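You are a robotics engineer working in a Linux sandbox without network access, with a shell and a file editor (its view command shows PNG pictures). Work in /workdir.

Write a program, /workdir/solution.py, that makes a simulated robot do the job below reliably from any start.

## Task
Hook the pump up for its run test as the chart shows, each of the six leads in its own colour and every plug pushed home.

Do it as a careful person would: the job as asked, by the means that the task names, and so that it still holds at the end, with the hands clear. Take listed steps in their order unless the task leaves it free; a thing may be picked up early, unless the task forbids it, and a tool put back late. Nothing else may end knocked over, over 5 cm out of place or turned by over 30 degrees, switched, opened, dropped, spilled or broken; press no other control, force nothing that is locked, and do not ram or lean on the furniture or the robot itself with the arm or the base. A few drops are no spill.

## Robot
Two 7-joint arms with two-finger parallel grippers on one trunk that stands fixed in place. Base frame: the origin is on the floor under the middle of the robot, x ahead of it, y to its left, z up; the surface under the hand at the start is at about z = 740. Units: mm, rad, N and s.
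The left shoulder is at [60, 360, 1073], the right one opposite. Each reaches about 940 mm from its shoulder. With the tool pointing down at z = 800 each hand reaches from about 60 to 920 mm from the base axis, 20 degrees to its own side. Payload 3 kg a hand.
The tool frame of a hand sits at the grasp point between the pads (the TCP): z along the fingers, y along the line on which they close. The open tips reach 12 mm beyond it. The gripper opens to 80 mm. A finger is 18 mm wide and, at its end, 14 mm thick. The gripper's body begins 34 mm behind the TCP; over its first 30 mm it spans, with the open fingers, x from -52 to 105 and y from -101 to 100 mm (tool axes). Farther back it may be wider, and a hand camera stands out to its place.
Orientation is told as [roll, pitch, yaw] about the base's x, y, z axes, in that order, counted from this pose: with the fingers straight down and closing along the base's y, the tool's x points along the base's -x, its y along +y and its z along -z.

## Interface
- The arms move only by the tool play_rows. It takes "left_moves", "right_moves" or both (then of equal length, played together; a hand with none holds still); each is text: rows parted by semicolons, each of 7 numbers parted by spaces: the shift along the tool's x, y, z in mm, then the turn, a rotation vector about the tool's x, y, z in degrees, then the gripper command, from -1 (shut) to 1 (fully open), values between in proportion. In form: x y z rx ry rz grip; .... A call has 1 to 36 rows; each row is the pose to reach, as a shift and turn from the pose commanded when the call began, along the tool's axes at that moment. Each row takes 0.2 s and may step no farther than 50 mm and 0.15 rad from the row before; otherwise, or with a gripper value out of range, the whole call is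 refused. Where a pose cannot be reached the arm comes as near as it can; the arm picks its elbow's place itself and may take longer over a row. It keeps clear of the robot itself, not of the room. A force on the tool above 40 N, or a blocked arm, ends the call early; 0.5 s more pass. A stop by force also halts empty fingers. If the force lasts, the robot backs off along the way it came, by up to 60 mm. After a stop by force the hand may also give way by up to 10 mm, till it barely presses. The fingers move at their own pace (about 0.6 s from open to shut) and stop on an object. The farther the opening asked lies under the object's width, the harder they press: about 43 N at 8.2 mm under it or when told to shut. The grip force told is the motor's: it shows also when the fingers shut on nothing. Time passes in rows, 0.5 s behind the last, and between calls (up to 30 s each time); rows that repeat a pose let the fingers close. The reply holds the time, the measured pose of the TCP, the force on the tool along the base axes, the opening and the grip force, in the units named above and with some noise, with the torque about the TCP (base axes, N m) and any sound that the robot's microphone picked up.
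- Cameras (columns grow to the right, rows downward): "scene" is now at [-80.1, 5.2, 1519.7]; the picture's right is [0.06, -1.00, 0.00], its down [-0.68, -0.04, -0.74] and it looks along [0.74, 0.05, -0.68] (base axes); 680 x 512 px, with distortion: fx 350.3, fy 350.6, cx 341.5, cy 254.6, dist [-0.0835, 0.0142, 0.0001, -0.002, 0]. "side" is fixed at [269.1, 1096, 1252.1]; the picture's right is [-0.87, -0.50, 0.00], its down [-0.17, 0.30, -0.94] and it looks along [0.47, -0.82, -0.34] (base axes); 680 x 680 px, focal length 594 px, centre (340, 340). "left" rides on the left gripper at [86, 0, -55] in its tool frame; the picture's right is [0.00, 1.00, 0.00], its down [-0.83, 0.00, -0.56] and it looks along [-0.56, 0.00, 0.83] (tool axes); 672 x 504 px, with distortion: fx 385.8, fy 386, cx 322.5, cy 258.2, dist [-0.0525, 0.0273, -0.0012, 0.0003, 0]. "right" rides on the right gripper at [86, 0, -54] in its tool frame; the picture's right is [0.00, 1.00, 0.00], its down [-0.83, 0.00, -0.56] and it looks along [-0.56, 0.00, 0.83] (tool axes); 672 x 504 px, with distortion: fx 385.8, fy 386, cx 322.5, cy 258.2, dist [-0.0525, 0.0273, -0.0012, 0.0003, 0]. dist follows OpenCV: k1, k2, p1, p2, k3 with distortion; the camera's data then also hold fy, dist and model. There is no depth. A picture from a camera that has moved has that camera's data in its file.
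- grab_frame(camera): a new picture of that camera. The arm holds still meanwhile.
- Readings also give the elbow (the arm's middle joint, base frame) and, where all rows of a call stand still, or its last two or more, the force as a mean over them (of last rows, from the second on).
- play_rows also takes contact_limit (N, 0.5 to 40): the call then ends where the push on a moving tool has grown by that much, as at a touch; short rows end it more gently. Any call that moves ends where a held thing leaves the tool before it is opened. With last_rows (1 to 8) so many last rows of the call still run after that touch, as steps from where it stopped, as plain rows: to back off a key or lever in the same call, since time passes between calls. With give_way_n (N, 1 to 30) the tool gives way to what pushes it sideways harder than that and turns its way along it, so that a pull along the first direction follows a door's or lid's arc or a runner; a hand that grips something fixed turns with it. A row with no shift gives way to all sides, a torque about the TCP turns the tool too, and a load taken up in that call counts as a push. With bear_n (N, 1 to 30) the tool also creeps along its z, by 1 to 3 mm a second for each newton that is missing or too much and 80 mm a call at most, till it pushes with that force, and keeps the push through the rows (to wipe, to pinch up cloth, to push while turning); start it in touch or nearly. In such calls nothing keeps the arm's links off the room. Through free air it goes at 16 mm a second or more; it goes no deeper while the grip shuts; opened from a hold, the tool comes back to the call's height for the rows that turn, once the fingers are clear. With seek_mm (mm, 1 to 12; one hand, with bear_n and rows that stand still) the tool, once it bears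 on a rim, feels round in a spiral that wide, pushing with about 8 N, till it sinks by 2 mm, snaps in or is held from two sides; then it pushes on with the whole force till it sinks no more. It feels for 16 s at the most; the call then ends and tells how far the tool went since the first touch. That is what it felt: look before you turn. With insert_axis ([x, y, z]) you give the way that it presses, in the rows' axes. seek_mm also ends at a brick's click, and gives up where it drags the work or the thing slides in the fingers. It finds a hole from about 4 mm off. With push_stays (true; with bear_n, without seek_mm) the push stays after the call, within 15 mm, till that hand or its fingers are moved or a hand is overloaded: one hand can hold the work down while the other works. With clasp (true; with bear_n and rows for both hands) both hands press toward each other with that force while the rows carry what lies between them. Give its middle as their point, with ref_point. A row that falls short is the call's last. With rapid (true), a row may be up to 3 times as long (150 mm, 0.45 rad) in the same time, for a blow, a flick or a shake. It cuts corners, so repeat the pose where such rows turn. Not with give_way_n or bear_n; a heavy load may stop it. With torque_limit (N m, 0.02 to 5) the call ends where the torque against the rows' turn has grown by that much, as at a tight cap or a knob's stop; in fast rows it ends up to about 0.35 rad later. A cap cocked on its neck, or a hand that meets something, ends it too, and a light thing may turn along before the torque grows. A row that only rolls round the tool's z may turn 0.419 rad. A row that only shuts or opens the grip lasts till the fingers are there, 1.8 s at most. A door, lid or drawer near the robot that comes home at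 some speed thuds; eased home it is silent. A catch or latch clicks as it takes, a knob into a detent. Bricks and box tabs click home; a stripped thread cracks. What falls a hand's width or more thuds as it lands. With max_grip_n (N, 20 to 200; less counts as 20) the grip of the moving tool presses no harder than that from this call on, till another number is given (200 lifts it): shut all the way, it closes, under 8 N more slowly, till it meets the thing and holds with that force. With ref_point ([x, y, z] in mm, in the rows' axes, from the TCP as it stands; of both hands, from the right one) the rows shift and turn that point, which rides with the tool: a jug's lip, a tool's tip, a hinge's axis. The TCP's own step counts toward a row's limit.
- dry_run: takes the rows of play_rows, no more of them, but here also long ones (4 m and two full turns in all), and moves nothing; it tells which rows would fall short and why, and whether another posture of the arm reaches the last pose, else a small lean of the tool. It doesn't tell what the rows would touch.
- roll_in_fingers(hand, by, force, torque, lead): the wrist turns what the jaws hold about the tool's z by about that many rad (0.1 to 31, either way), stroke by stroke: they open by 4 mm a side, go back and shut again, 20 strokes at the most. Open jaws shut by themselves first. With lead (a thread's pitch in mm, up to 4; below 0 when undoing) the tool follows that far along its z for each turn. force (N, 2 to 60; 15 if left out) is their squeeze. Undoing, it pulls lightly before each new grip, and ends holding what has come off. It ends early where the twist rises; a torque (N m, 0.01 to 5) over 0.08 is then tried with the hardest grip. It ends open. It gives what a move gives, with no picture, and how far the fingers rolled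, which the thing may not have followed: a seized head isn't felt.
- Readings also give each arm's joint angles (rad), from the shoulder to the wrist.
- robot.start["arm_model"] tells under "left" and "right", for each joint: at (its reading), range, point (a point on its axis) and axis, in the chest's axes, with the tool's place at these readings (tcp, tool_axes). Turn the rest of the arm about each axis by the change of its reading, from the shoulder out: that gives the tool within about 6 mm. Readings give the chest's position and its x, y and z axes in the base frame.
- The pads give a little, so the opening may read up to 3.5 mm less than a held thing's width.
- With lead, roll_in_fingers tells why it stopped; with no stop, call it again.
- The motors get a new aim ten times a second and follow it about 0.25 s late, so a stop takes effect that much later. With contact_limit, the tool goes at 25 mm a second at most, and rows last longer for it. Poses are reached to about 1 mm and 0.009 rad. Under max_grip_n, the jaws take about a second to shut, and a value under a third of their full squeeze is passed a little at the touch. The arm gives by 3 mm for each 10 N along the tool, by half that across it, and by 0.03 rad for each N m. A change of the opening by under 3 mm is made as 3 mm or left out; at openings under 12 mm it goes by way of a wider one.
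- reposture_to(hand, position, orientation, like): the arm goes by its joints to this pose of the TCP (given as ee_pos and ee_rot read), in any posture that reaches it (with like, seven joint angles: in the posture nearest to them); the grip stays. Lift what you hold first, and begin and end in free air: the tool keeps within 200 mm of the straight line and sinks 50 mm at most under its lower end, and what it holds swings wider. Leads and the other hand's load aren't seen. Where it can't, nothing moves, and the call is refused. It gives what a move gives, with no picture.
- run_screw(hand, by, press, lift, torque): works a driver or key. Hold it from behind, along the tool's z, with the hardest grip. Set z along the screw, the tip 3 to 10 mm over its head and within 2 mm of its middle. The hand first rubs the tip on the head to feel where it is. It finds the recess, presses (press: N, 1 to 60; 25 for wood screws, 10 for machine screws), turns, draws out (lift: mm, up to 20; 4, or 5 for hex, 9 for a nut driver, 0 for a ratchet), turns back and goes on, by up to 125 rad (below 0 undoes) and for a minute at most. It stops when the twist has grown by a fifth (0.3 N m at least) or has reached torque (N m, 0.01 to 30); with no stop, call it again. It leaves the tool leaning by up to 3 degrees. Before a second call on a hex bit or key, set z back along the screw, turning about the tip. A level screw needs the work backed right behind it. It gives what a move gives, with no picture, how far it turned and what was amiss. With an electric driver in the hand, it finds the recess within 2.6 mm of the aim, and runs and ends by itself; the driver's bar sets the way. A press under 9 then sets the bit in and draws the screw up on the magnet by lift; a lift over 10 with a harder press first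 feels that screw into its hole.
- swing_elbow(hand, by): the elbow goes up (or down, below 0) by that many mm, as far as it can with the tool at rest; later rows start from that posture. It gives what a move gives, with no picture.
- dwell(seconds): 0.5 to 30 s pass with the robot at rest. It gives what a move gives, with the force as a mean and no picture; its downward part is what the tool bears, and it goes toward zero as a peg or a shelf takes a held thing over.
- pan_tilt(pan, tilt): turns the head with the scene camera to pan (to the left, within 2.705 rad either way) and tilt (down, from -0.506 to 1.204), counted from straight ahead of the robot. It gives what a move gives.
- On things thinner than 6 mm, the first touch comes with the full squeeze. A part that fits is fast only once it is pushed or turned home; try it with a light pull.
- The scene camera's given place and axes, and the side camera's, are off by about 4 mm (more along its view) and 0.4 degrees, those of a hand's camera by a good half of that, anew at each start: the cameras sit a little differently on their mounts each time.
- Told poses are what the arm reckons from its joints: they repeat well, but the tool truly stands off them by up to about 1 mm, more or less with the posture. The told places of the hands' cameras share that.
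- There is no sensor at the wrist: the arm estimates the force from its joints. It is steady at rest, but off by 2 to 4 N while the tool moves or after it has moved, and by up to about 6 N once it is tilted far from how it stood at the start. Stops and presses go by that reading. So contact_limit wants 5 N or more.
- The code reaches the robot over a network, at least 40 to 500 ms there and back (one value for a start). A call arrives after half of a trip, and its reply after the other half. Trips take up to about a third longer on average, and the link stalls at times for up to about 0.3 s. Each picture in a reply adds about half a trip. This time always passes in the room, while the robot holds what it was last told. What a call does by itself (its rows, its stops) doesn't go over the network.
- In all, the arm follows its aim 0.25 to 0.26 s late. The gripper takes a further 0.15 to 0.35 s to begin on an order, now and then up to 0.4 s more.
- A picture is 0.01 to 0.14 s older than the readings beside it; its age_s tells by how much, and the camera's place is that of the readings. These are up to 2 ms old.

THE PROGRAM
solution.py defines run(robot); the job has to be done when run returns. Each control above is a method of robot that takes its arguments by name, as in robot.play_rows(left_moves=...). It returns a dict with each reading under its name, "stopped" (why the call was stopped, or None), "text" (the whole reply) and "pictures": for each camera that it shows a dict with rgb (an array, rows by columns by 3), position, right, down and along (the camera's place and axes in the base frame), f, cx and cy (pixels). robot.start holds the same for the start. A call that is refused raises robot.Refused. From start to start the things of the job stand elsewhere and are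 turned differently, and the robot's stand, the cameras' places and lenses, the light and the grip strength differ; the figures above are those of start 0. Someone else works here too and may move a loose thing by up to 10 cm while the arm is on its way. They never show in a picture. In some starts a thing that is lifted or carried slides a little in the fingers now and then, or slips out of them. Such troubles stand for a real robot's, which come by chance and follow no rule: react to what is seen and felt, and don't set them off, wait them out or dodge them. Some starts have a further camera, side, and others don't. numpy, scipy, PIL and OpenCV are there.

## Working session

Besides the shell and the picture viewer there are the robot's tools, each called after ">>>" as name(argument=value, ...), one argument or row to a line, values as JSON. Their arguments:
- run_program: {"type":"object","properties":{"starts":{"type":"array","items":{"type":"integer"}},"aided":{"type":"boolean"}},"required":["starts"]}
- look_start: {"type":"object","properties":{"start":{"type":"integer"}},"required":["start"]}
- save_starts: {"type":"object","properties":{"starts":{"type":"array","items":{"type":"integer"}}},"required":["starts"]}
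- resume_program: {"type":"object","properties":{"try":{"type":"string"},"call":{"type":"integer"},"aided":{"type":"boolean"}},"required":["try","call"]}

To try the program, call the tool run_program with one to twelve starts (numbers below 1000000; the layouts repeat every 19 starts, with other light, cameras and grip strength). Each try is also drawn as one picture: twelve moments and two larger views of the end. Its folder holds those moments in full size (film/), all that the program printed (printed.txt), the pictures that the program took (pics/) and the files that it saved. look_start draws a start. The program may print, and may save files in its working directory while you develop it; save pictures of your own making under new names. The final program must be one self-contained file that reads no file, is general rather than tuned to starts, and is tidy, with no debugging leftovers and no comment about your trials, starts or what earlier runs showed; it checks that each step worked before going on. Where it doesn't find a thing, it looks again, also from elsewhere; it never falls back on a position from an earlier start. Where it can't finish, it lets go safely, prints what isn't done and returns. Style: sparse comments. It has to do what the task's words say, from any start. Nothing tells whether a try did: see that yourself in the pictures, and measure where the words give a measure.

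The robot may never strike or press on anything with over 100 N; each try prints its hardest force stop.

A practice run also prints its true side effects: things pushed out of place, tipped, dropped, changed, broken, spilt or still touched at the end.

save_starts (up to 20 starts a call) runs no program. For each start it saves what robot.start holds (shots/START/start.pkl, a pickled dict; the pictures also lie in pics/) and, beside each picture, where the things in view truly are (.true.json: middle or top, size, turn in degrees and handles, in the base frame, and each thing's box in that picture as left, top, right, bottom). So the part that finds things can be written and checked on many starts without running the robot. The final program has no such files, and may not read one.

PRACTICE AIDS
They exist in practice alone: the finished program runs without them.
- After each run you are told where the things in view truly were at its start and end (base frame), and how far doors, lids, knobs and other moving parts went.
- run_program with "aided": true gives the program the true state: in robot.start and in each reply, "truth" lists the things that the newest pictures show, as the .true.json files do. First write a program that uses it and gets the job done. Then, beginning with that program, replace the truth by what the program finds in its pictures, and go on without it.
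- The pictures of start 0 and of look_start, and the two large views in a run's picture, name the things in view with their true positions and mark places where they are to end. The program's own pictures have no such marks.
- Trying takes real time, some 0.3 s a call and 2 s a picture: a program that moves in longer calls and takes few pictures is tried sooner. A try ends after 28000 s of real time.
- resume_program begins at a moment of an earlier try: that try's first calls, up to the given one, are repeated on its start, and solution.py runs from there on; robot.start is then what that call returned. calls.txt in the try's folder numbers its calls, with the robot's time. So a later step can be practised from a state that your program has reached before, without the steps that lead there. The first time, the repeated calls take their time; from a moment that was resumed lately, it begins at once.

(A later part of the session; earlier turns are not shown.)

```bash
cd /workdir; cat src/c_arm.py src/d_bench.py
```

```text
# ---------------------------------------------------------------- moving the arms

class Setback(Exception):
    """A step did not work; the job goes on with a fresh look."""


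def padded(way, length):
    return list(way) + [way[-1]] * (length - len(way))


class Arm:
    def __init__(self, arms, name):
        self.arms, self.name, self.side = arms, name, HANDS[name]
        self.aim, self.opening = self.pose, self.gap
        self.mount_error = np.zeros(3)

    def reading(self, key):
        return self.arms.readings[f"{self.name}_{key}"]

    @property
    def pose(self):
        R = Rotation.from_euler("xyz", self.reading("ee_rot")).as_matrix() @ TOOL_DOWN
        return self.arms.frame.inverse().then(Pose(vec(*self.reading("ee_pos")), R))

    @property
    def gap(self):
        return self.reading("finger_gap")

    @property
    def force(self):
        return vec(*self.reading("force")) @ self.arms.frame.R

    def look(self, reply=None):
        reply = reply or self.arms.robot.grab_frame(camera=self.name)
        return View(reply["pictures"][self.name], self.arms.frame, self.pose, self.gap, self.mount_error)

    def calibrate(self, reply=None):
        """Finds how far the camera sits off its given place, from where it sees the pads."""
        view = self.look(reply)
        seen, share = align([view], pad_outline, self.pose, vec(3, 3, 3, 0.01, 0.01, 0.01), (24, 12, 5, 2))
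        if share > 0.8:
            self.mount_error = self.mount_error - self.pose.local(seen.p)
        return share > 0.8

    def rows_along(self, way, step):
        rows, last = [], self.aim
        for pose in way:
            change = last.change_to(pose)
            count = int(np.ceil(max(np.linalg.norm(change[:3]) / step, np.linalg.norm(change[3:]) / 0.14, 1)))
            rows += [last.nudged(change * (k + 1) / count) for k in range(count)]
            last = pose
        return rows

    def text(self, rows):
        changes = (self.aim.change_to(row) for row in rows)
        grip = min(self.opening / 40 - 1, 1)
        return "; ".join(" ".join(f"{v:.3f}" for v in (*c[:3], *np.degrees(c[3:]), grip)) for c in changes)

    def move(self, *way, opening=None, step=45, **options):
        """Goes through these poses; returns why it stopped short of the last, or None."""
        self.opening = self.opening if opening is None else opening
        return self.arms.move({self: way or [self.aim]}, step, **options)

    def go(self, *way, **options):
        stopped = self.move(*way, **options)
        if stopped:
            raise Setback(stopped)

    def set_fingers(self, opening, **options):
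        self.opening = opening
        self.arms.play({self: [self.aim]}, 45, **options)

    def touch_down(self, pose, beyond):
        """Sinks to this pose and feels a little beyond it; returns how far above it the hand came to rest."""
        self.go(pose.moved((0, 0, 7)), step=20)
        for limit in (5, 8):
            self.move(pose.moved((0, 0, -beyond)), step=1.2, contact_limit=limit)
            if self.pose.p[2] < pose.p[2] + 2.5:
                break
        return self.pose.p[2] - pose.p[2]


class Arms:
    def __init__(self, robot):
        self.robot, self.readings = robot, robot.start
        self.frame = ORIGIN
        self.snapped = False
        self.both = [Arm(self, name) for name in HANDS]

    def __iter__(self):
        return iter(self.both)

    def work_in(self, frame):
        """From now on poses and pictures are told in this frame."""
        self.frame = self.frame.then(frame)
        for arm in self:
            arm.aim = frame.inverse().then(arm.aim)

    def other(self, arm):
        return self.both[arm is self.both[0]]

    def call(self, tool, **arguments):
        self.readings = getattr(self.robot, tool)(**arguments)
        self.snapped |= "snap" in self.readings["text"]
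        return self.readings["stopped"]

    def can_reach(self, ways):
        length = max(map(len, ways.values()))
        reply = self.robot.dry_run(**{f"{arm.name}_moves": arm.text(padded(way, length)) for arm, way in ways.items()})
        return not any(f"{arm.name} hand would fall short" in reply for arm in ways)

    def play(self, ways, step, **options):
        rows = {arm: arm.rows_along(way, step) for arm, way in ways.items()}
        length = max(map(len, rows.values()))
        for first in range(0, length, 36):
            batch = {arm: padded(way, length)[first:first + 36] for arm, way in rows.items()}
            stopped = self.call("play_rows", **{f"{a.name}_moves": a.text(r) for a, r in batch.items()}, **options)
            for arm, played in batch.items():
                arm.aim = arm.pose if stopped or "bear_n" in options else played[-1]
            if stopped:
                return stopped
        return None

    def move(self, ways, step=45, **options):
        """Moves the hands through free air, or until they touch; returns why they stopped short, or None."""
        for _ in range(2):
            stopped = self.play(ways, step, **options)
            if stopped or "contact_limit" in options or "bear_n" in options:
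                return stopped
            late = {}
            for arm, way in ways.items():
                miss = arm.aim.change_to(arm.pose)
                if np.linalg.norm(miss[:3]) > 4 or np.linalg.norm(miss[3:]) > 0.05:
                    arm.aim, late[arm] = arm.pose, way[-1:]
                else:
                    arm.aim = arm.aim.nudged(0.25 * miss)
            if not late:
                return None
            ways = late
        return "a hand fell short of its aim"


# ---------------------------------------------------------------- the bench from above (rig frame, 1 mm cells)

MAP_FROM, MAP_SHAPE, MAP_Z = vec(-330, -640), (420, 1280), 4.0
CELLS = np.dstack([*(np.indices(MAP_SHAPE) + MAP_FROM[:, None, None]), np.full(MAP_SHAPE, MAP_Z)])
HUES = {"red": (1.8, 0.48, 0.43), "blue": (0.49, 0.92, 1.67), "green": (0.48, 1.35, 0.7), "yellow": (2, 1.6, 0.53)}
RIG_PARTS = [cuboid((0, BOX_DEPTH), (a, b), (0, h)) for a, b, h in BOXES] + [cuboid((4, BOX_DEPTH), (-312, 312), (0, 20))]

Plug = namedtuple("Plug", "colour pose")


def cell_of(points):
    cells = np.rint(np.asarray(points)[..., :2] - MAP_FROM).astype(int)
    return np.clip(cells[..., 0], 0, MAP_SHAPE[0] - 1), np.clip(cells[..., 1], 0, MAP_SHAPE[1] - 1)


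def paint(layer, points, value):
    corners = np.clip(np.rint(points[:, :2] - MAP_FROM), -5000, 5000).astype(np.int32)[:, ::-1]
    cv2.fillConvexPoly(layer, cv2.convexHull(corners), value)


def grown(layer, radius):
    return cv2.dilate(layer, disc(2 * radius + 1))


def ramp(values, low, high):
    return np.clip((values - low) / (high - low), 0, 1)


def crisp(response, least):
    """1 inside things that give this response, 0 on their blurred fringe and elsewhere."""
    peak = grown(np.maximum(response, 1e-3), 4)
    return ramp(response / peak, 0.45, 0.7) * ramp(response, least, least + 0.12)


def from_above(view, things):
    """The picture's log colours on the map's cells, and the cells that these things leave in sight."""
    uv = view.project(CELLS)
    hidden = np.zeros(MAP_SHAPE, np.uint8)
    for part in things + [view.tool.at(part) for part in finger_parts(view.gap)]:
        stretch = (view.eye[2] - MAP_Z) / np.maximum(view.eye[2] - part[:, 2:], 1)
        paint(hidden, view.eye + (part - view.eye) * stretch, 1)
    colours = np.log(sample(cv2.GaussianBlur(view.rgb, (0, 0), 0.6), uv) + 10)
    return colours, view.shows(uv) & (grown(hidden, 1) == 0)


def find_front_edge(views):
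    """The x of the bench's front edge, from its brown facing; None where it doesn't show."""
    profiles = []
    for view in views:
        colours, seen = from_above(view, [])
        brown = np.ma.array(colours[..., 0] - colours[..., 2], mask=~seen)[:200, 240:-240]
        profiles.append(np.ma.median(brown[:-5] - brown[5:], axis=1).filled(0))
    drop = ndimage.uniform_filter1d(np.mean(profiles, 0), 3)
    return MAP_FROM[0] + np.argmax(drop) + 4 if drop.max() > 0.1 else None


def find_fixtures(views):
    """Cells behind the leads or beside the bench that show something large, such as the chart."""
    found = np.zeros(MAP_SHAPE, np.uint8)
    for view in views:
        colours, seen = from_above(view, RIG_PARTS)
        tint = colours - np.median(colours[seen & (CELLS[..., 0] > -220)], axis=0)
        odd = seen & (tint.mean(2) + 2 * np.ptp(tint, axis=2) > 0.4) & (CELLS[..., 0] > -150)
        odd = cv2.morphologyEx(odd.astype(np.uint8), cv2.MORPH_OPEN, disc(7))
        found |= cv2.morphologyEx(cv2.morphologyEx(odd, cv2.MORPH_CLOSE, disc(13)), cv2.MORPH_OPEN, disc(27))
    count, labels, stats, _ = cv2.connectedComponentsWithStats(grown(found, 12))
    fixtures = np.zeros(MAP_SHAPE, np.uint8)
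    for k in range(1, count):
        if stats[k, cv2.CC_STAT_AREA] > 5000:
            outline = CELLS[(labels == k) & (found > 0)]
            paint(fixtures, np.vstack([outline, outline + (400, 0, 0)]), 1)
    return grown(fixtures, 3) > 0


class Survey:
    """What lies where on the bench: a score for each colour in each cell, and the loose plugs."""

    def __init__(self, views, bare, standing):
        tint, nearest = np.zeros((*MAP_SHAPE, 3), np.float32), np.full(MAP_SHAPE, np.inf)
        self.views, self.source = views, np.zeros(MAP_SHAPE, int)
        for k, view in enumerate(views):
            colours, seen = from_above(view, RIG_PARTS + standing)
            seen &= bare
            if not seen.any():
                continue
            distance = np.where(seen, np.linalg.norm(CELLS - view.eye, axis=2), np.inf)
            better = distance < nearest
            tint[better] = (colours - self.background(colours, seen))[better]
            nearest[better], self.source[better] = distance[better], k
        self.seen = np.isfinite(nearest)
        light = tint.mean(2)
        hues = np.log(list(HUES.values()))
        along = (tint - light[..., None]) @ unit(hues - hues.mean(1, keepdims=True)).T.astype(np.float32)
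        grey = 1 - ramp(along.max(2), 0.15, 0.35)
        self.scores = {name: crisp(along[..., k], 0.2) * (along.argmax(2) == k) for k, name in enumerate(HUES)}
        self.scores["white"] = crisp(light, 0.2) * grey
        self.scores["black"] = crisp(-light, 0.35) * grey
        self.dim = ramp(-light, 0.08, 0.28) * grey
        self.brass = (crisp(along[..., 3], 0.15) * (along[..., 3] > 0.8 * along.max(2))).astype(np.float32)

    @staticmethod
    def background(colours, seen):
        coarse, known = colours[2::5, 2::5], seen[2::5, 2::5]
        coarse = np.where(known[..., None], coarse, np.median(colours[seen], axis=0))
        smooth = cv2.medianBlur((coarse * 45).astype(np.uint8), 13).astype(np.float32) / 45
        return cv2.resize(cv2.GaussianBlur(smooth, (0, 0), 1.5), MAP_SHAPE[::-1])

    def likeness(self, colour, places, yaws):
        """How much like a plug of this colour each place and heading looks."""
        own = self.scores[colour]
        body, pin_weight = (self.dim, 1.0) if colour == "black" else (own, 0.5)
        c, s = np.cos(yaws), np.sin(yaws)

        def mean(layer, xs, ys):
            x, y = (grid.reshape(-1, 1) for grid in np.meshgrid(xs, ys))
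            offsets = np.stack([x * c - y * s, x * s + y * c], -1)
            return layer[cell_of(places[:, None, None, :2] + offsets)].mean(1)

        along = range(-12, 13, 3)
        filled = np.minimum(mean(body, along, (-4.5, -2.5)), mean(body, along, (2.5, 4.5)))
        pin = mean(self.brass, range(18, 29, 2), (-1, 0, 1)) - mean(self.brass, (35, 39), (-1, 1))
        spill = mean(own, (-10, 0, 10), (-11, 11)) + mean(own, (19, 23, 27), (-6, 6)) + mean(own, (-19, -25), (-7, 7))
        tail = mean(self.dim, (-17, -19), (-1, 1)) + mean(own, (-26, -29, -32), (-1, 0, 1))
        return (1.5 - pin_weight) * filled + pin_weight * pin + 0.25 * (tail - spill)

    def find_plugs(self, colour, count):
        body = self.dim if colour == "black" else self.scores[colour]
        likely = cv2.filter2D(body.astype(np.float32), -1, disc(11) / disc(11).sum()) > 0.6
        if colour == "black":
            _, labels, stats, _ = cv2.connectedComponentsWithStats((self.brass > 0.5).astype(np.uint8))
            self.brass[grown((stats[:, 2:4].max(1) > 30)[labels].astype(np.uint8) * (labels > 0), 1) > 0] = 0
            likely &= cv2.dilate(self.brass, np.ones((41, 41))) > 0.8
        places, yaws = CELLS[::2, ::2][likely[::2, ::2]][:3000], np.radians(np.arange(0, 360, 6))
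        plugs = []
        for _ in range(count + 3):
            likeness = self.likeness(colour, places, yaws) if len(places) and len(plugs) < count else np.zeros(1)
            if likeness.max() < 1.1:
                break
            at, yaw = np.unravel_index(likeness.argmax(), likeness.shape)
            pose = Pose(vec(*places[at, :2], BODY_FLAT), turned(np.degrees(yaws[yaw])))
            view = self.views[self.source[cell_of(pose.p)]]
            fitted, share = align([view], plug_outline(colour), pose, vec(3, 2, 0.01, 0.01, 0.01, 5), (4, 2.5, 2))
            self.notes.append((colour, round(float(likeness.max()), 2), round(share, 2)))  #dev
            if likeness.max() + share > 1.65:
                plugs.append(Plug(colour, fitted if share > 0.4 else pose))
                paint(self.brass, plugs[-1].pose.at(cuboid((-16, 33), (-7, 7), (0,))), 0)
            near = np.abs(pose.local(places))
            places = places[(near[:, 0] > 24) | (near[:, 1] > 9)]
        return plugs

    def trace(self, colour, start, end=None):
        """The cord's course from near start to near end, or to as far as it shows; it may pass under others."""
        own = self.scores[colour][::2, ::2] > 0.4
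        passable = grown(own.astype(np.uint8), 7) > 0
        points, on_cord = CELLS[::2, ::2][passable], own[passable]
        if not on_cord.any():
            return np.zeros((0, 3))
        pairs = KDTree(points).query_pairs(4.6, output_type="ndarray")
        length = np.linalg.norm(points[pairs[:, 0]] - points[pairs[:, 1]], axis=1)
        cost = length * np.where(on_cord[pairs].all(1), 1, 6)
        graph = sparse.coo_matrix((cost, pairs.T), shape=(len(points),) * 2)

        def nearest(place, among):
            return np.argmin(np.where(among, np.linalg.norm(points[:, :2] - place[:2], axis=1), np.inf))

        distance, before = dijkstra(graph, directed=False, indices=nearest(start, on_cord), return_predecessors=True)
        found = on_cord & np.isfinite(distance)
        course = [np.argmax(np.where(found, distance, -1)) if end is None else nearest(end, found)]
        while before[course[-1]] >= 0:
            course.append(before[course[-1]])
        return ndimage.gaussian_filter1d(points[course[::-1]], 1.5, axis=0, mode="nearest")

    notes = []  #dev
```

```bash
cd /workdir; cat src/e_grips.py src/f_hands.py src/z_dev.py
```

```text
# ---------------------------------------------------------------- where a hand has room

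SIDE_OPENING, END_OPENING, CORD_OPENING = 20.0, 37.0, 22.0
END_REACH = PAD_TIP + BOOT_RADIUS - 0.2


def grid(x, y, z):
    return cuboid(np.atleast_1d(x), np.atleast_1d(y), np.atleast_1d(z))


def fingertip_points(opening, closed):
    """The fingertips' lower surface, swept from open to closed, in tool axes."""
    across = np.arange(closed / 2 + 2, opening / 2 + FINGER_THICK + 0.1, 2)
    across = np.append(across, -across)
    return np.vstack([grid((9, 7, 4, 0, -4, -9), across, PAD_TIP), grid((9, -9), across, (8, 3, -4))])


def hand_points(opening):
    """The rest of the hand's lower surface: finger roots, body, rear block and camera."""
    roots = [grid((-11, 11), side * (opening / 2 + out), z) for side in (1, -1) for out, z in ((20, -14), (27, -25))]
    body = grid((-19, 19), np.linspace(-101, 101, 30), (-37, -65))
    block = [grid(x, (-16, 0, 16), z) for x, z in ((-30, -45.5), (-38, -45.5), (-46, -45.5), (-53, -45.5), (-53, -84))]
    camera = [grid(x, np.linspace(-15, 15, 5), z) for x, z in ((74, -62), (83, -56), (92.5, -50), (99, -58), (110, -72))]
    return np.vstack([*roots, body, *block, *camera])


def tip_height(pitch):
    """How high the TCP is when the fingertips stand on the bench."""
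    return PAD_HALF * np.sin(np.radians(pitch)) + PAD_TIP * np.cos(np.radians(pitch))


class SideGrip(namedtuple("SideGrip", "pitch back")):
    """From behind the plug, on the sides of its body, back mm behind its middle: ready to plug in."""
    opening, closed = SIDE_OPENING, 2 * BODY_RADIUS + 2

    def on(self, plug):
        yaw = heading(plug.R[:, 0])
        return Pose(vec(*(plug.p - self.back * toward(yaw))[:2], tip_height(self.pitch)), tool_axes(yaw, self.pitch))


class EndGrip(namedtuple("EndGrip", "turn pitch offset")):
    """Across the plug, on the ends of its body above pin and boot: needs little room, but only carries."""
    opening, closed = END_OPENING, 2 * BODY_HALF

    def on(self, plug):
        R = tool_axes(heading(plug.R[:, 0]) + self.turn, self.pitch)
        return Pose(plug.p - R @ vec(self.offset, 0, END_REACH), R)


# The tester is tall enough to meet the hand's rear block, unless the hand leans back further.
SIDE_GRIPS = {
    True: [SideGrip(33, 11), SideGrip(30, 8), SideGrip(27, 10)],
    False: [SideGrip(29, 8), SideGrip(26, 8)],
}
END_GRIPS = [EndGrip(side * 90 + skew, pitch, offset)
             for skew in (0, -6, 6, -12, 12) for pitch, offset in ((30, 4), (31, 0), (34, -3), (38, -5)) for side in (1, -1)]


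def footprint(pose, margin=0.0):
    return pose.at(grid((BOOT_END - margin, PIN_TIP + margin), (-BODY_RADIUS - margin, BODY_RADIUS + margin), 0))


class Room:
    """The heights of what stands and lies on the bench."""

    def __init__(self, survey, plugs, plugged, fixtures):
        self.survey, self.plugs = survey, plugs
        tall = np.where(fixtures, 300, 0).astype(np.float32)
        for part in RIG_PARTS[::-1]:
            paint(tall, part, part[:, 2].max())
        for socket in plugged:
            paint(tall, mouth_of(socket) + grid((-52, -1), (-7, 7), 0), SOCKET_Z + 7)
        self.tall = np.where(grown(tall, 2) > 0, grown(tall, 2) + 2, 0)
        self.cords = {colour: score > 0.5 for colour, score in survey.scores.items()}
        beside_others = grown(np.any([self.cords[c] for c in COLOURS if c != "black"], 0).astype(np.uint8), 2)
        self.cords["black"] &= (beside_others == 0) & (grown(self.tall, 6) < 100)

    def heights(self, without_plug=None, without_cord=None):
        low = np.any([cells for colour, cells in self.cords.items() if colour != without_cord], 0)
        low = low.astype(np.float32) * 2 * CORD_RADIUS
        if without_plug:
            own = np.zeros(MAP_SHAPE, np.uint8)
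            paint(own, footprint(without_plug.pose, 4), 1)
            low[(own > 0) & (self.cords[without_plug.colour] | self.cords["black"])] = 0
            paint(low, without_plug.pose.at(grid((10, PIN_TIP + 3), (-4, 4), 0)), 0)
        for plug in self.plugs:
            if plug is not without_plug:
                paint(low, plug.pose.at(grid((BOOT_END, PIN_TIP), (-2, 2), 0)), 9)
                paint(low, plug.pose.at(grid((-BODY_HALF, BODY_HALF), (-6, 6), 0)), 2 * BODY_FLAT)
        return np.maximum(low, self.tall)

    def intrusion(self, heights, tool, opening, closed):
        """How deep (mm) the hand in this pose reaches into things."""
        points = tool.at(np.vstack([fingertip_points(opening, closed), hand_points(opening)]))
        under = heights[cell_of(points)]
        depth = np.sort(np.where(under > 0, under - points[:, 2], 0))
        return max(depth[-2], depth[-1] - 4, 0)

    def grips_for(self, plug, grips, heights=None):
        heights = self.heights(plug) if heights is None else heights
        return [g for g in grips if self.intrusion(heights, g.on(plug.pose), g.opening, g.closed) < 1.5]

    def covered(self, plug):
        """Whether another lead's cord lies across the plug's body."""
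        cells = cell_of(plug.pose.at(grid(np.arange(-15, 16), (-2, 0, 2), 0)))
        return sum(self.cords[c][cells].sum() for c in COLOURS if c not in (plug.colour, "black")) > 8


# ---------------------------------------------------------------- handling a plug

CARRY_X, CARRY_Z = -118.0, 92.0
HOME_DEPTH = PIN_TIP - BODY_HALF - 0.5
ARM_STIFFNESS = 3.2  # N/mm along the push


def look_closely(arm, plug):
    """The plug's pose from the hand that hovers over it."""
    view = arm.look()
    guesses = [plug.pose.nudged(vec(x, y, 0, 0, 0, 0)) for x, y in ((0, 0), (4, 0), (-4, 0))]
    pose, share = best_fit(view, plug.colour, guesses, vec(2, 2, 1, 3, 1.5, 3), (12, 6, 3, 2))
    note("close", keep("close", view=view, pose=pose, colour=plug.colour), pose, share, plug.pose.local(pose.p))  #dev
    if share < (0.4 if plug.colour == "black" else 0.5):
        raise Setback("the plug isn't where it was seen")
    return pose


def take(arm, plug, grip):
    """Grips the plug that the hand hovers over; returns its pose in the hand."""
    pose = look_closely(arm, plug)
    if isinstance(grip, SideGrip):
        rest = arm.touch_down(grip.on(pose), 4)
        arm.set_fingers(0, max_grip_n=200)
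        good = 9.5 < arm.gap < 14.5
    else:
        rest = arm.touch_down(grip.on(pose), 3)
        arm.set_fingers(0, max_grip_n=25)
        good = 24 < arm.gap < 31
    note("took", grip, "rest", rest, "gap", arm.gap, "F", arm.force)  #dev
    if not good:
        raise Setback("the fingers didn't close on the plug")
    return arm.pose.inverse().then(pose)


def put_down(arm, pose, opening):
    arm.go(pose.moved((0, 0, 35)), step=30)
    arm.touch_down(pose, 1)
    arm.set_fingers(opening)
    arm.go(arm.aim.moved((0, 0, 25)), arm.aim.moved((0, 0, 90)))


def see_in_hand(arm, view, colour, held, anew):
    """The pose of the gripped plug in the hand, and how well the picture bears it out."""
    if not 9.5 < arm.gap < 14.5:
        raise Setback("the plug slipped out")
    pose = view.tool.then(held)
    guesses = [pose]
    if anew:
        across = view.tool.R[:, 1]
        level = turned(heading(across) - 90, np.degrees(np.arcsin(pose.R[2, 0])), 30 if arm.gap < 11.4 else 0)
        pose = Pose(pose.p - across * view.tool.local(pose.p)[1], level)
        pivot = pose.at((-8, 0, 0))
        guesses = [pose.swung(pivot, -np.radians(tilt) * across).moved((0, 0, drop))
                   for drop in (0, -2.5) for tilt in (0, 7, -7, 14)]
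    pose, share = best_fit(view, colour, guesses, vec(1, 0.5, 1.2, 4, 4, 1.2), (7, 4, 2, 2))
    note("held", keep("held", view=view, pose=pose, colour=colour), pose, share, "gap", arm.gap, truth_near(arm.arms, colour, pose.p))  #dev
    return view.tool.inverse().then(pose), share


def lined_up(held, mouth, depth):
    """The tool pose that has the held plug's pin on the socket's axis, this deep."""
    R = tool_axes(0, 30)
    axis = R @ held.R[:, 0]
    R = turned(0, -np.degrees(np.arcsin(axis[2]))) @ turned(-heading(axis)) @ R
    return Pose(mouth + (depth, 0, 0) - R @ held.at((PIN_TIP, 0, 0)), R)


def pitch_of(tool):
    return np.degrees(np.arcsin(np.clip(tool.R[0, 2], -1, 1)))


def depth_allowed(held, socket):
    """How deep the pin can go before the hand itself would meet the box."""
    points = lined_up(held, mouth_of(socket), 0).at(np.vstack([hand_points(14), fingertip_points(14, 10)]))
    height = min(BOXES, key=lambda box: abs(box[0] + box[1] - 2 * SOCKETS[socket]))[2]
    return -points[points[:, 2] < height + 2, 0].max() - 1.5


class Push:
    """Pushing a held plug into its socket."""

    def __init__(self, arm, held, mouth):
        self.arm, self.held, self.mouth = arm, held, mouth
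        self.free_force = arm.force[0]
        arm.arms.snapped = False

    @property
    def depth(self):
        return self.arm.pose.then(self.held).at((PIN_TIP, 0, 0))[0] - self.mouth[0]

    @property
    def force(self):
        return self.free_force - self.arm.force[0]

    def to(self, depth, limit):
        self.arm.move(self.arm.aim.moved((depth - self.depth - max(self.force, 0) / ARM_STIFFNESS, 0, 0)),
                      step=1.6, contact_limit=limit)
        note("push", depth, limit, "->", self.depth, "F", self.force, "snap", self.arm.arms.snapped)  #dev

    def wiggle(self, force):
        """Bears on the plug and rocks it about the socket's mouth, which frees a pin that binds."""
        start = self.arm.aim
        turns = np.radians([(0, 2, 0), (0, 3.5, 0), (0, 0, 0), (0, -3.5, 0), (0, 0, 0), (0, 0, 2), (0, 0, -2), (0, 0, 0)])
        self.arm.move(*(start.swung(self.mouth, turn) for turn in turns), start,
                      bear_n=force, insert_axis=start.R[0].tolist())
        note("wiggle", force, "->", self.depth, "F", self.force, "snap", self.arm.arms.snapped)  #dev

    def start(self, depth):
        """Gets the pin into the hole; tells whether it is in."""
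        self.to(depth, 9)
        if 2.5 < self.depth < depth - 3:
            self.wiggle(9)
        return self.depth > 4.5

    def finish(self):
        """Pushes the plug home; tells whether it snapped in."""
        self.to(HOME_DEPTH + 5, 30)
        if not self.arm.arms.snapped:
            self.wiggle(22)
        if not self.arm.arms.snapped:
            self.to(HOME_DEPTH + 8, 34)
        return self.arm.arms.snapped

    def let_go(self):
        ease = max(self.force - 5, 0) / ARM_STIFFNESS
        if ease:
            self.arm.arms.play({self.arm: [self.arm.aim.moved((-ease, 0, 0))]}, 45)
        self.arm.set_fingers(SIDE_OPENING)
        self.arm.aim = self.arm.pose


def press_home(arm, mouth, depth):
    """Takes a new, deeper grip on a plug that is partly in its socket and pushes it home."""
    plug = Pose(mouth + (depth - PIN_TIP, 0, 0), np.eye(3))
    tool = Pose(plug.p + (-5.5, 0, 3), tool_axes(0, 38))
    arm.go(tool.moved((-3, 0, 7)), tool, opening=SIDE_OPENING, step=15)
    push = Push(arm, arm.pose.inverse().then(plug), mouth)
    arm.set_fingers(0, max_grip_n=200)
    if not 9.5 < arm.gap < 14.5:
        raise Setback("the plug is gone from its socket")
    snapped = push.finish()
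    firm = push.force > 20 and push.depth > HOME_DEPTH - 2
    push.let_go()
    return snapped or firm


def back_away(arm):
    arm.go(arm.aim.moved((-8, 0, 14)), arm.aim.moved((-35, 0, 70)), step=25)




import pickle, time, os
_T0 = time.time(); _N = [0]; _ARMS = []
def _vd(v):
    d = dict(v.__dict__); d['features'] = {}; d['rgb'] = d['rgb'].astype(np.uint8); d['tool'] = tuple(d['tool']); return d
def _plain(x):
    if isinstance(x, View): return ('View', _vd(x))
    if isinstance(x, Pose): return ('Pose', tuple(x))
    if isinstance(x, (list, tuple)): return [_plain(y) for y in x]
    if isinstance(x, dict): return {k: _plain(y) for k, y in x.items()}
    return x
def keep(tag, **things):
    _N[0] += 1
    pickle.dump(_plain(things), open(f'{_N[0]:03d}_{tag}.pkl', 'wb'))
    return _N[0]
def ypr(R):
    r = Rotation.from_matrix(R).as_euler('xyz', degrees=True); return np.array([r[2], -r[1], r[0]]).round(1)
def _fmt(x):
    if isinstance(x, Pose): return f'{x.p.round(1).tolist()}{ypr(x.R).tolist()}'
    if isinstance(x, np.ndarray): return str(x.round(1).tolist())
    if isinstance(x, (float, np.floating)): return f'{x:.2f}'
    return str(x)
_LOG = open('log.txt', 'a', buffering=1)
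_CALLS = [0]
def note(*things):
    t = _ARMS[0].readings['time_s'] if _ARMS else 0
    _LOG.write(f'[{t:.0f}s c{_CALLS[0]}] ' + ' '.join(map(_fmt, things)) + '\n')
class Spy:
    def __init__(s, robot): s.robot, s.start, s.Refused, s.truth = robot, robot.start, robot.Refused, None
    def __getattr__(s, name):
        def call(**kw):
            r = getattr(s.robot, name)(**kw); _CALLS[0] += 1
            if r.get('stopped') and 'as much as was asked' not in r['stopped']: note('   STOP', r['stopped'][:200])
            for l in r['text'].split('\n'):
                if l.startswith('heard') and 'snap' not in l: note('  ', l[:80])
            if name == 'dry_run' and 'would fall short' in r['text']: note('   dry:', ' | '.join(l[:150] for l in r['text'].split('\n') if 'fall short' in l))
            if r.get('truth'): s.truth = r['truth']
            return r
        return call
def truth_near(arms, colour, p):
    T = [x for x in (arms.robot.truth or []) if x['name'] == colour + ' test plug']
    if not T: return ''
    x = min(T, key=lambda x: np.linalg.norm(arms.frame.local(x['centre']) - p))
    return f"TRUTH {arms.frame.local(x['centre']).round(1).tolist()} yaw {x['yaw']} tilt {x['tilt']} {x.get('foot_top_z')}"
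```

```bash
cd /workdir; cat src/g_job.py
```

```text
# ---------------------------------------------------------------- the job

COLOUR_OF = {socket: colour for colour, sockets in CHART.items() for socket in sockets}
MOST_STEPS = 70


def camera_over(x, y, z, pitch):
    R = tool_axes(0, pitch)
    return Pose(vec(x, y, z) - R @ CAMERA_AT, R)


def hover_over(tool):
    return [tool.moved((0, 0, 130)), tool.moved((0, 0, 50))]


class Job:
    def __init__(self, robot):
        self.arms = Arms(robot)
        _ARMS.append(self.arms)  #dev
        self.plugged = {}  # socket: whether its plug is known to be home
        self.tries = Counter()
        self.busy = None

    # ------------------------------------------------------------ looking

    def views_from(self, poses):
        for arm in poses:
            arm.opening = 80
        ways = {arm: [Pose(vec(*arm.aim.p[:2], max(arm.aim.p[2], 170)), arm.aim.R), pose] for arm, pose in poses.items()}
        self.arms.move(ways)
        return [arm.look() for arm in poses]

    def set_up(self):
        arms, start = self.arms, self.arms.readings
        uncalibrated = [arm for arm in arms if not arm.calibrate(start)]
        views = [arm.look(start) for arm in arms]
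        rig = find_rig(views, BENCH_Z)
        for shift in (0, 250, -250):
            if rig is None:
                views = self.views_from({arm: camera_over(420, 230 * arm.side + shift, BENCH_Z + 370, 0) for arm in arms})
                rig = find_rig(views, BENCH_Z)
        if rig is None:
            raise Setback("the sockets are nowhere to be seen")
        arms.work_in(fit_rig(views, rig, SOCKETS, vec(5, 5, 2, 0.01, 0.01, 0.5), (8, 4, 2))[0])
        views = self.views_from({arm: camera_over(-345, 250 * arm.side, 370, 0) for arm in arms})
        for arm in uncalibrated:
            arm.calibrate()
        self.edge = find_front_edge(views) or -200
        self.posts = {arm: camera_over(-150, 225 * arm.side, 340, -22) for arm in arms}
        self.fixtures = find_fixtures(views + self.views_from(self.posts))
        note("rig", arms.frame, "edge", self.edge, [a.mount_error for a in arms], keep("setup", views=views, fixtures=self.fixtures))  #dev

    def look_over(self):
        """Finds the loose plugs, from further poses too if some are missing."""
        views = self.views_from(self.posts)
        self.drop_pulled_plugs(views)
        for others in ([(-130, 400 * arm.side, 340, -12) for arm in self.arms], None):
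            standing = [mouth_of(socket) + cuboid((-44, 0), (-9, 9), (-8, 8)) for socket in self.plugged]
            self.survey = Survey(views, ~self.fixtures & (CELLS[..., 0] > self.edge - 18), standing)
            self.plugs = [plug for colour in COLOURS for plug in self.survey.find_plugs(colour, len(self.free(colour)))]
            if others is None or len(self.plugs) + len(self.plugged) == len(SOCKETS):
                break
            views += self.views_from({arm: camera_over(*place) for arm, place in zip(self.arms, others)})
        self.room = Room(self.survey, self.plugs, self.plugged, self.fixtures)
        note("survey", keep("survey", views=views, plugged=dict(self.plugged), edge=self.edge, fixtures=self.fixtures), len(self.plugs), "loose", len(self.plugged), "in")  #dev

    def plug_in_socket(self, view, socket, mouth):
        """How deep the picture shows a plug in this socket, and how well it bears that out."""
        guesses = [Pose(mouth + (depth - PIN_TIP, 0, 0), turned(0, 0, roll))
                   for depth in (HOME_DEPTH, 11, 6) for roll in (0, 30)]
        pose, share = best_fit(view, COLOUR_OF[socket], guesses, vec(2.5, 1, 0.2, 10, 1, 2), (5, 3, 2))
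        return pose.at((PIN_TIP, 0, 0))[0] - mouth[0], share

    def drop_pulled_plugs(self, views):
        for socket in list(self.plugged):
            view = min(views, key=lambda view: abs(view.eye[1] - SOCKETS[socket]))
            empty = fit_rig([view], ORIGIN, [socket], vec(2, 2, 2, 0.01, 0.01, 0.01), (4, 2))[1]
            depth, share = self.plug_in_socket(view, socket, mouth_of(socket))
            note("  seen", socket, depth, share, "empty", empty)  #dev
            if share < 0.45 and empty > 0.8:
                del self.plugged[socket]

    def inspect(self):
        """Looks closely at every plug in its socket; returns the mouths and depths of those not home."""
        loose = {}
        for low, high, _ in BOXES:
            pose = camera_over(-128, (low + high) / 2, 205, -6)
            arm = self.hand_for([pose], pose.p[1])
            if arm is None:
                continue
            self.start_with(arm, [pose.moved((-30, 0, 60)), pose], 80)
            view = arm.look()
            sockets = [socket for socket, y in SOCKETS.items() if low < y < high]
            rig, rig_share = fit_rig([view], ORIGIN, sockets, vec(1.5, 1.5, 1.5, 0.01, 0.01, 0.2), (5, 3, 2), self.plugged)
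            note("inspect", keep("inspect", view=view, rig=rig), rig, rig_share)  #dev
            for socket in set(sockets) & set(self.plugged):
                depth, share = self.plug_in_socket(view, socket, rig.at(mouth_of(socket)))
                note("  ", socket, depth, share, self.plugged[socket])  #dev
                doubtful = depth < HOME_DEPTH - 2.2 and not self.tries["press", socket] > 1
                if doubtful or not self.plugged[socket]:
                    loose[socket] = rig.at(mouth_of(socket)), min(depth, HOME_DEPTH)
            self.arms.move({arm: [pose.moved((-30, 0, 60))]})
        return loose

    # ------------------------------------------------------------ choosing

    def free(self, colour):
        return [socket for socket in CHART[colour] if socket not in self.plugged]

    def loose(self, colour):
        return sorted((plug for plug in self.plugs if plug.colour == colour), key=lambda plug: -plug.pose.p[1])

    def socket_for(self, plug):
        return self.free(plug.colour)[[p is plug for p in self.loose(plug.colour)].index(True)]

    def other_end(self, colour, plug):
        """Where the lead's other end is, and whether it is plugged in."""
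        for socket in CHART[colour]:
            if socket in self.plugged:
                return mouth_of(socket) + (-40, 0, 0), True
        others = [other.pose.at((BOOT_END, 0, 0)) for other in self.loose(colour) if other is not plug]
        return (others[0] if others else None), False

    def aside(self, arm, way):
        """Where the other hand waits while this one goes this way."""
        idle = self.arms.other(arm)
        post = self.posts[idle]
        clear = max(idle.side * pose.p[1] for pose in way) + 370
        return {idle: [post.moved((0, idle.side * max(clear - idle.side * post.p[1], 0), 0))]}

    def hand_for(self, way, y):
        for arm in sorted(self.arms, key=lambda arm: -arm.side * self.arms.frame.at((0, y, 0))[1]):
            if self.arms.can_reach({arm: way, **self.aside(arm, way)}):
                return arm
        return None

    def start_with(self, arm, way, opening, later=()):
        self.busy, arm.opening = arm, opening
        stopped = self.arms.move({arm: way, **self.aside(arm, [*way, *later])})
        if stopped:
            raise Setback(stopped)

    def side_grips(self, plug):
        if self.room.covered(plug):
            return []
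        return self.room.grips_for(plug, SIDE_GRIPS[self.socket_for(plug).startswith("tester")])

    def parking_places(self, colour, plug, here):
        """Poses in which the plug would lie free for the side grip, best first."""
        other, anchored = self.other_end(colour, plug)
        other = here - 500 * plug.pose.R[:, 0] if other is None else other
        heights = self.room.heights(plug, colour)
        to_cord, to_plug = (ndimage.distance_transform_edt(heights < level) for level in (1, 8))
        places = grid(np.arange(self.edge + 28, CARRY_X + 5, 6), np.arange(-480, 481, 12), BODY_FLAT)
        span = np.linalg.norm((places - other)[:, :2], axis=1)
        ahead = unit((places - other) * (1, 1, 0) + (0, 150 * np.sign(here[1] - other[1]), 0))
        along = places[:, None] + np.arange(-24, 31, 6)[:, None] * ahead[:, None]
        full = CORD_LENGTH - (50 if anchored else 0) - BOOT_END
        cost = (0.2 * np.maximum(33 - to_cord[cell_of(along[:, :7])].min(1), 0)
                + 0.5 * np.maximum(24 - to_plug[cell_of(along)].min(1), 0)
                + (1.0 if anchored else 0.02) * np.maximum(span - full, 0) + 0.012 * np.maximum(full - 30 - span, 0)
                + 0.06 * np.maximum(self.edge + 50 - places[:, 0], 0)
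                + 0.08 * np.maximum(places[:, 0] + 158, 0) * (np.abs(places[:, 1]) < 350)
                + 0.002 * np.linalg.norm(places - here, axis=1) + 9 * ~self.survey.seen[cell_of(places)]
                + 9 * (np.sign(places[:, 1] - other[1]) != np.sign(here[1] - other[1])))
        trail = places[:, None] + np.linspace(0.06, 0.5, 23)[:, None] * (other - places)[:, None]
        for neighbour in self.plugs:
            if neighbour.colour != colour:
                near = np.linalg.norm((trail - neighbour.pose.p)[..., :2], axis=2).min(1)
                cost += 0.05 * np.maximum(35 - near, 0)
        poses = [(cost[k], Pose(places[k], turned(heading(ahead[k])))) for k in np.argsort(cost)[:40]]
        blocked = [not self.room.grips_for(Plug(colour, pose), SIDE_GRIPS[False], heights) for _, pose in poses]
        return [poses[k][1] for k in np.argsort([c + 2 * b for (c, _), b in zip(poses, blocked)])], heights

    def choices(self):
        """The steps that could come next, most fitting first."""
        ready = {id(plug): bool(self.side_grips(plug)) for plug in self.plugs}
        steps = []
        for colour in COLOURS:
            plugs, missing = self.loose(colour), len(self.free(colour)) - len(self.loose(colour))
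            begun = len(self.free(colour)) == 1
            inmost = min([abs(plug.pose.p[1]) for plug in plugs], default=0)
            unready = [plug for plug in plugs if not ready[id(plug)]]
            order = 5 if begun else 10 + len(unready) + inmost / 200 - 1.5 * (colour == "black")
            if missing:
                steps.append((order - 1, self.fetch_by_cord, colour, None))
            for plug in plugs:
                x, y = plug.pose.p[:2]
                under_sockets = x > -78 and abs(y) < 320 and not begun
                if ready[id(plug)] and not (missing and not begun):
                    outward = (SOCKETS[self.socket_for(plug)] - y) * (1 if plug is plugs[0] else -1)
                    waits = 2.5 * any(other.pose.p[0] > -100 for other in unready)
                    steps.append((order + waits - outward / 1000, self.plug_in, colour, plug))
                urgency = 4 + x / 1000 if under_sockets else order + 0.7
                steps.append((urgency + 3 * ready[id(plug)], self.relay, colour, plug))
                steps.append((urgency + 6.5 * (not begun) + 4 * ready[id(plug)] + 2, self.fetch_by_cord, colour, plug))
        return sorted(steps, key=lambda step: step[0] + 1.6 * self.tries[self.key(*step[1:])])

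    def key(self, action, colour, plug):
        return action.__name__, colour, plug and self.socket_for(plug), len(self.free(colour))

    # ------------------------------------------------------------ the steps: each returns False if it can't begin

    def plug_in(self, colour, plug):
        socket = self.socket_for(plug)
        grip = self.side_grips(plug)[0]
        mouth, tool = mouth_of(socket), grip.on(plug.pose)
        low, high, _ = min(BOXES, key=lambda box: abs(box[0] + box[1] - 2 * mouth[1]))
        inward = np.sign((low + high) / 2 - mouth[1]) or -np.sign(mouth[1])
        facing = tool_axes(0, grip.pitch)
        showing = Pose(mouth + (-100, 57 * inward, 16), facing)
        carry = [Pose(vec(CARRY_X, showing.p[1], CARRY_Z), facing), showing]
        home = Pose(mouth + (-22, 0, 9), facing)
        arm = self.hand_for([*hover_over(tool), tool, *carry, home], (tool.p[1] + mouth[1]) / 2)
        if arm is None:
            return False
        note("PLUG IN", colour, socket, arm.name, plug.pose, grip)  #dev
        self.start_with(arm, hover_over(tool), grip.opening, [showing, home])
        held = take(arm, plug, grip)
        taken = arm.aim
        lifted = Pose(vec(min(taken.p[0], CARRY_X), taken.p[1], CARRY_Z), taken.R)
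        arm.go(taken.moved((0, 0, 45)), lifted, *carry, step=32)
        view = arm.look()
        rig, share = fit_rig([view], ORIGIN, [socket], vec(0.01, 2, 2, 0.01, 0.01, 0.01), (8, 4, 2))
        mouth = rig.at(mouth) if share > 0.55 else mouth
        note("mouth", mouth - mouth_of(socket), share, "F", arm.force)  #dev
        held, share = see_in_hand(arm, view, colour, held, True)
        if self.sound_grip(colour, held, share):
            arm.go(lined_up(held, mouth, -45).moved((0, 0, 18)), lined_up(held, mouth, -12).moved((0, 0, 12)), step=20)
            if self.insert(arm, colour, socket, held, mouth):
                return True
            arm.go(arm.aim.moved((-20, 0, 20)), step=20)
        arm.go(carry[0], lifted, step=32)
        put_down(arm, taken, grip.opening)
        raise Setback("the plug sat badly in the fingers")

    @staticmethod
    def sound_grip(colour, held, share):
        pitch = pitch_of(lined_up(held, np.zeros(3), 0))
        return share > (0.2 if colour == "black" else 0.42) and 19 < pitch < 42

    def insert(self, arm, colour, socket, held, mouth):
        for attempt, (dy, dz) in enumerate(((0, 0), (0, 0), (0, -1.8), (0, 1.8), (1.8, 0), (-1.8, 0))):
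            aim = mouth + (0, dy, dz)
            arm.go(lined_up(held, aim, -8), step=20)
            seen, share = see_in_hand(arm, arm.look(), colour, held, attempt > 0 or arm.gap < 11.4)
            held = seen if self.sound_grip(colour, seen, share) else held
            allowed = depth_allowed(held, socket)
            if allowed < 6 or (attempt and held is not seen):
                return False
            arm.go(lined_up(held, aim, -3), step=20)
            push = Push(arm, held, aim)
            note("tip", arm.pose.then(held).at((PIN_TIP, 0, 0)) - aim, "allowed", allowed, "pitch", pitch_of(arm.pose))  #dev
            if push.start(min(allowed, 10.5)):
                self.plugged[socket] = False
                self.plugged[socket] = push.finish() if allowed > HOME_DEPTH else self.arms.snapped
                depth = min(push.depth, HOME_DEPTH)
                push.let_go()
                if not self.plugged[socket]:
                    self.plugged[socket] = press_home(arm, aim, depth)
                back_away(arm)
                note("DONE", socket, self.plugged[socket])  #dev
                return True
        arm.go(lined_up(held, mouth, -8), step=20)
        return False

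    def relay(self, colour, plug):
        """Carries a plug that the side grip can't get at to where it can."""
        grips = [] if self.room.covered(plug) else self.room.grips_for(plug, END_GRIPS)
        if not grips:
            return False
        places, heights = self.parking_places(colour, plug, plug.pose.p)
        turns = sorted({np.sign(grip.turn) for grip in grips}, key=lambda s: abs(wrap(heading(plug.pose.R[:, 0]) + 90 * s)))
        for turn in turns:
            grip = next(grip for grip in grips if np.sign(grip.turn) == turn)
            square = grip._replace(turn=90 * turn)
            fitting = [place for place in places if self.room.grips_for(Plug(colour, place), [square], heights)]
            for place in fitting[:12:4]:
                tool, target = grip.on(plug.pose), square.on(place)
                arm = self.hand_for([*hover_over(tool), tool, target.moved((0, 0, 45)), target], tool.p[1])
                if arm:
                    note("RELAY", colour, arm.name, plug.pose, "to", place, grip)  #dev
                    self.start_with(arm, hover_over(tool), grip.opening, [target])
                    take(arm, plug, grip)
                    lift = 45 if not self.plugged else 60
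                    arm.go(arm.aim.moved((-2, 0, 12)), arm.aim.moved((-10, 0, lift)), target.moved((0, 0, lift)), step=22)
                    if arm.gap < 24:
                        raise Setback("the plug slipped out")
                    put_down(arm, target, grip.opening)
                    return True
        return False

    def pinch_for(self, colour, course, along, spare):
        """A hand, its pose and the place along the course where it can pinch the cord, as near the far end as may be."""
        heights = self.room.heights(None, colour)
        asked = 0
        for k in range(np.searchsorted(along, along[-1] - spare) - 1, 8, -3):
            if course[k, 0] < self.edge + 14 or not self.room.cords[colour][cell_of(course[k])]:
                continue
            yaw = heading(course[min(k + 3, len(course) - 1)] - course[k - 3])
            for turn, pitch in ((0, 0), (180, 0), (0, 22), (180, 22), (30, 15), (-30, 15), (150, 15), (-150, 15)):
                R = tool_axes(yaw + turn, pitch)
                tool = Pose(vec(*course[k, :2], tip_height(pitch)), R)
                if asked < 12 and self.room.intrusion(heights, tool, CORD_OPENING + 3, 0) < 1.5:
                    asked += 1
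                    arm = self.hand_for([*hover_over(tool), tool], tool.p[1])
                    if arm:
                        return arm, tool, k, yaw
        return None

    def fetch_by_cord(self, colour, plug):
        """Lifts a plug that is hidden, hemmed in or off the bench by its cord, and lays it down in the open."""
        other, anchored = self.other_end(colour, plug)
        if other is None:
            ends = self.survey.trace(colour, vec(-120, 0, 0) if plug is None else plug.pose.p)
            other = ends[-1] if len(ends) else vec(0, 0, 0)
        course = self.survey.trace(colour, other, plug and plug.pose.at((BOOT_END, 0, 0)))
        along = np.append(0, np.cumsum(np.linalg.norm(np.diff(course, axis=0), axis=1)))
        pinch = self.pinch_for(colour, course, along, 30) if len(course) > 12 else None
        if pinch is None:
            return False
        arm, tool, k, yaw = pinch
        tail = np.clip(CORD_LENGTH - along[k], along[-1] - along[k], 380) if plug is None else along[-1] - along[k]
        stand_in = plug or Plug(colour, Pose(course[-1], turned(yaw)))
        place = self.parking_places(colour, stand_in, course[-1] + (0, np.sign(course[-1, 1] - other[1]) * 30, 0))[0][0]

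        def leashed(point):
            reach = np.linalg.norm(point - other)
            point = other + (point - other) * min(1, (along[k] - 25) / reach) if anchored else point
            return np.maximum(point, (self.edge + 15, -520, 14))

        top = tail + 75
        R = turned(wrap(heading(place.R[:, 0]) - yaw)) @ tool.R
        end = leashed(vec(*place.at((-0.9 * tail - 22, 0, 0))[:2], 20))
        end[0] = min(end[0], CARRY_X)
        for R in (R, tool.R):
            way = [tool.moved((0, 0, 30)), Pose(leashed(vec(min(tool.p[0], CARRY_X), tool.p[1], top)), tool.R),
                   Pose(leashed(vec(*place.at((25, 0, 0))[:2], top - 15)), R), Pose(end, R)]
            if self.arms.can_reach({arm: [*hover_over(tool), *way], **self.aside(arm, way)}):
                break
        else:
            return False
        note("FETCH", colour, arm.name, "pinch", tool, "tail", tail, "traced", along[-1], "to", place)  #dev
        self.start_with(arm, hover_over(tool), CORD_OPENING, way)
        arm.touch_down(tool, 4)
        arm.set_fingers(0, max_grip_n=25)
        note("pinched", arm.gap)  #dev
        if not 0.8 < arm.gap < 5:
            raise Setback("the fingers didn't close on the cord")
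        arm.go(*way, step=20)
        arm.set_fingers(CORD_OPENING)
        arm.go(arm.aim.moved((0, 0, 90)))
        return True

    def press_again(self, socket, mouth, depth):
        way = [Pose(mouth + offset, tool_axes(0, 38)) for offset in ((-75, 0, 110), (depth - 45, 0, 28))]
        self.tries["press", socket] += 1
        arm = self.hand_for([*way, way[-1].moved((24, 0, -25))], mouth[1])
        if arm:
            note("PRESS", socket, depth)  #dev
            self.start_with(arm, way, SIDE_OPENING)
            self.plugged[socket] = press_home(arm, mouth, depth)
            back_away(arm)

    # ------------------------------------------------------------ the whole

    def let_go(self):
        """Lowers what the busy hand may hold, opens it and lifts it clear."""
        arm = self.busy
        if arm is None:
            return
        arm.aim = arm.pose
        if arm.opening == 0:
            in_socket = arm.pose.p[0] > -42 and 30 < arm.pose.p[2] < 62 and arm.gap < 15
            if arm.gap > 1 and arm.pose.p[2] > 30 and not in_socket:
                over = vec(np.clip(arm.aim.p[0], self.edge + 40, CARRY_X), *arm.aim.p[1:])
                arm.move(Pose(over, arm.aim.R), Pose(vec(*over[:2], 34), arm.aim.R), step=25)
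                arm.move(arm.aim.moved((0, 0, -16)), step=2, contact_limit=5)
            arm.set_fingers(max(arm.gap + 9, SIDE_OPENING))
        if arm.pose.p[2] < 130:
            arm.move(arm.aim.moved((-4, 0, 16)), arm.aim.moved((-20, 0, 90)), step=25)

    def step(self):
        """Does the next thing that needs doing; tells whether there was one."""
        self.look_over()
        if len(self.plugged) == len(SOCKETS):
            loose = {s: seen for s, seen in self.inspect().items() if self.tries["press", s] < 4}
            for socket, (mouth, depth) in loose.items():
                self.press_again(socket, mouth, depth)
            return bool(loose)
        for _, action, colour, plug in self.choices():
            key = self.key(action, colour, plug)
            if self.tries[key] < 6:
                self.tries[key] += 1
                if action(colour, plug):
                    return True
                self.tries[key] -= 1
        return False

    def work(self):
        self.set_up()
        for _ in range(MOST_STEPS):
            try:
                if not self.step():
                    break
            except (Setback, self.arms.robot.Refused) as setback:
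                print("Trying anew:", setback)
                note("SETBACK", setback)  #dev
                self.let_go()
            self.busy = None
        for arm in self.arms:
            arm.opening = 80
        self.arms.move({arm: [post] for arm, post in self.posts.items()})


def run(robot):
    robot = Spy(robot)  #dev
    job = Job(robot)
    try:
        job.work()
    except (Setback, robot.Refused) as setback:
        print("Stopped:", setback)
    undone = [f"{COLOUR_OF[socket]} plug in {socket}" for socket in SOCKETS if not job.plugged.get(socket)]
    print("Not done: " + ", ".join(undone) if undone else "All six leads are plugged home.")
```

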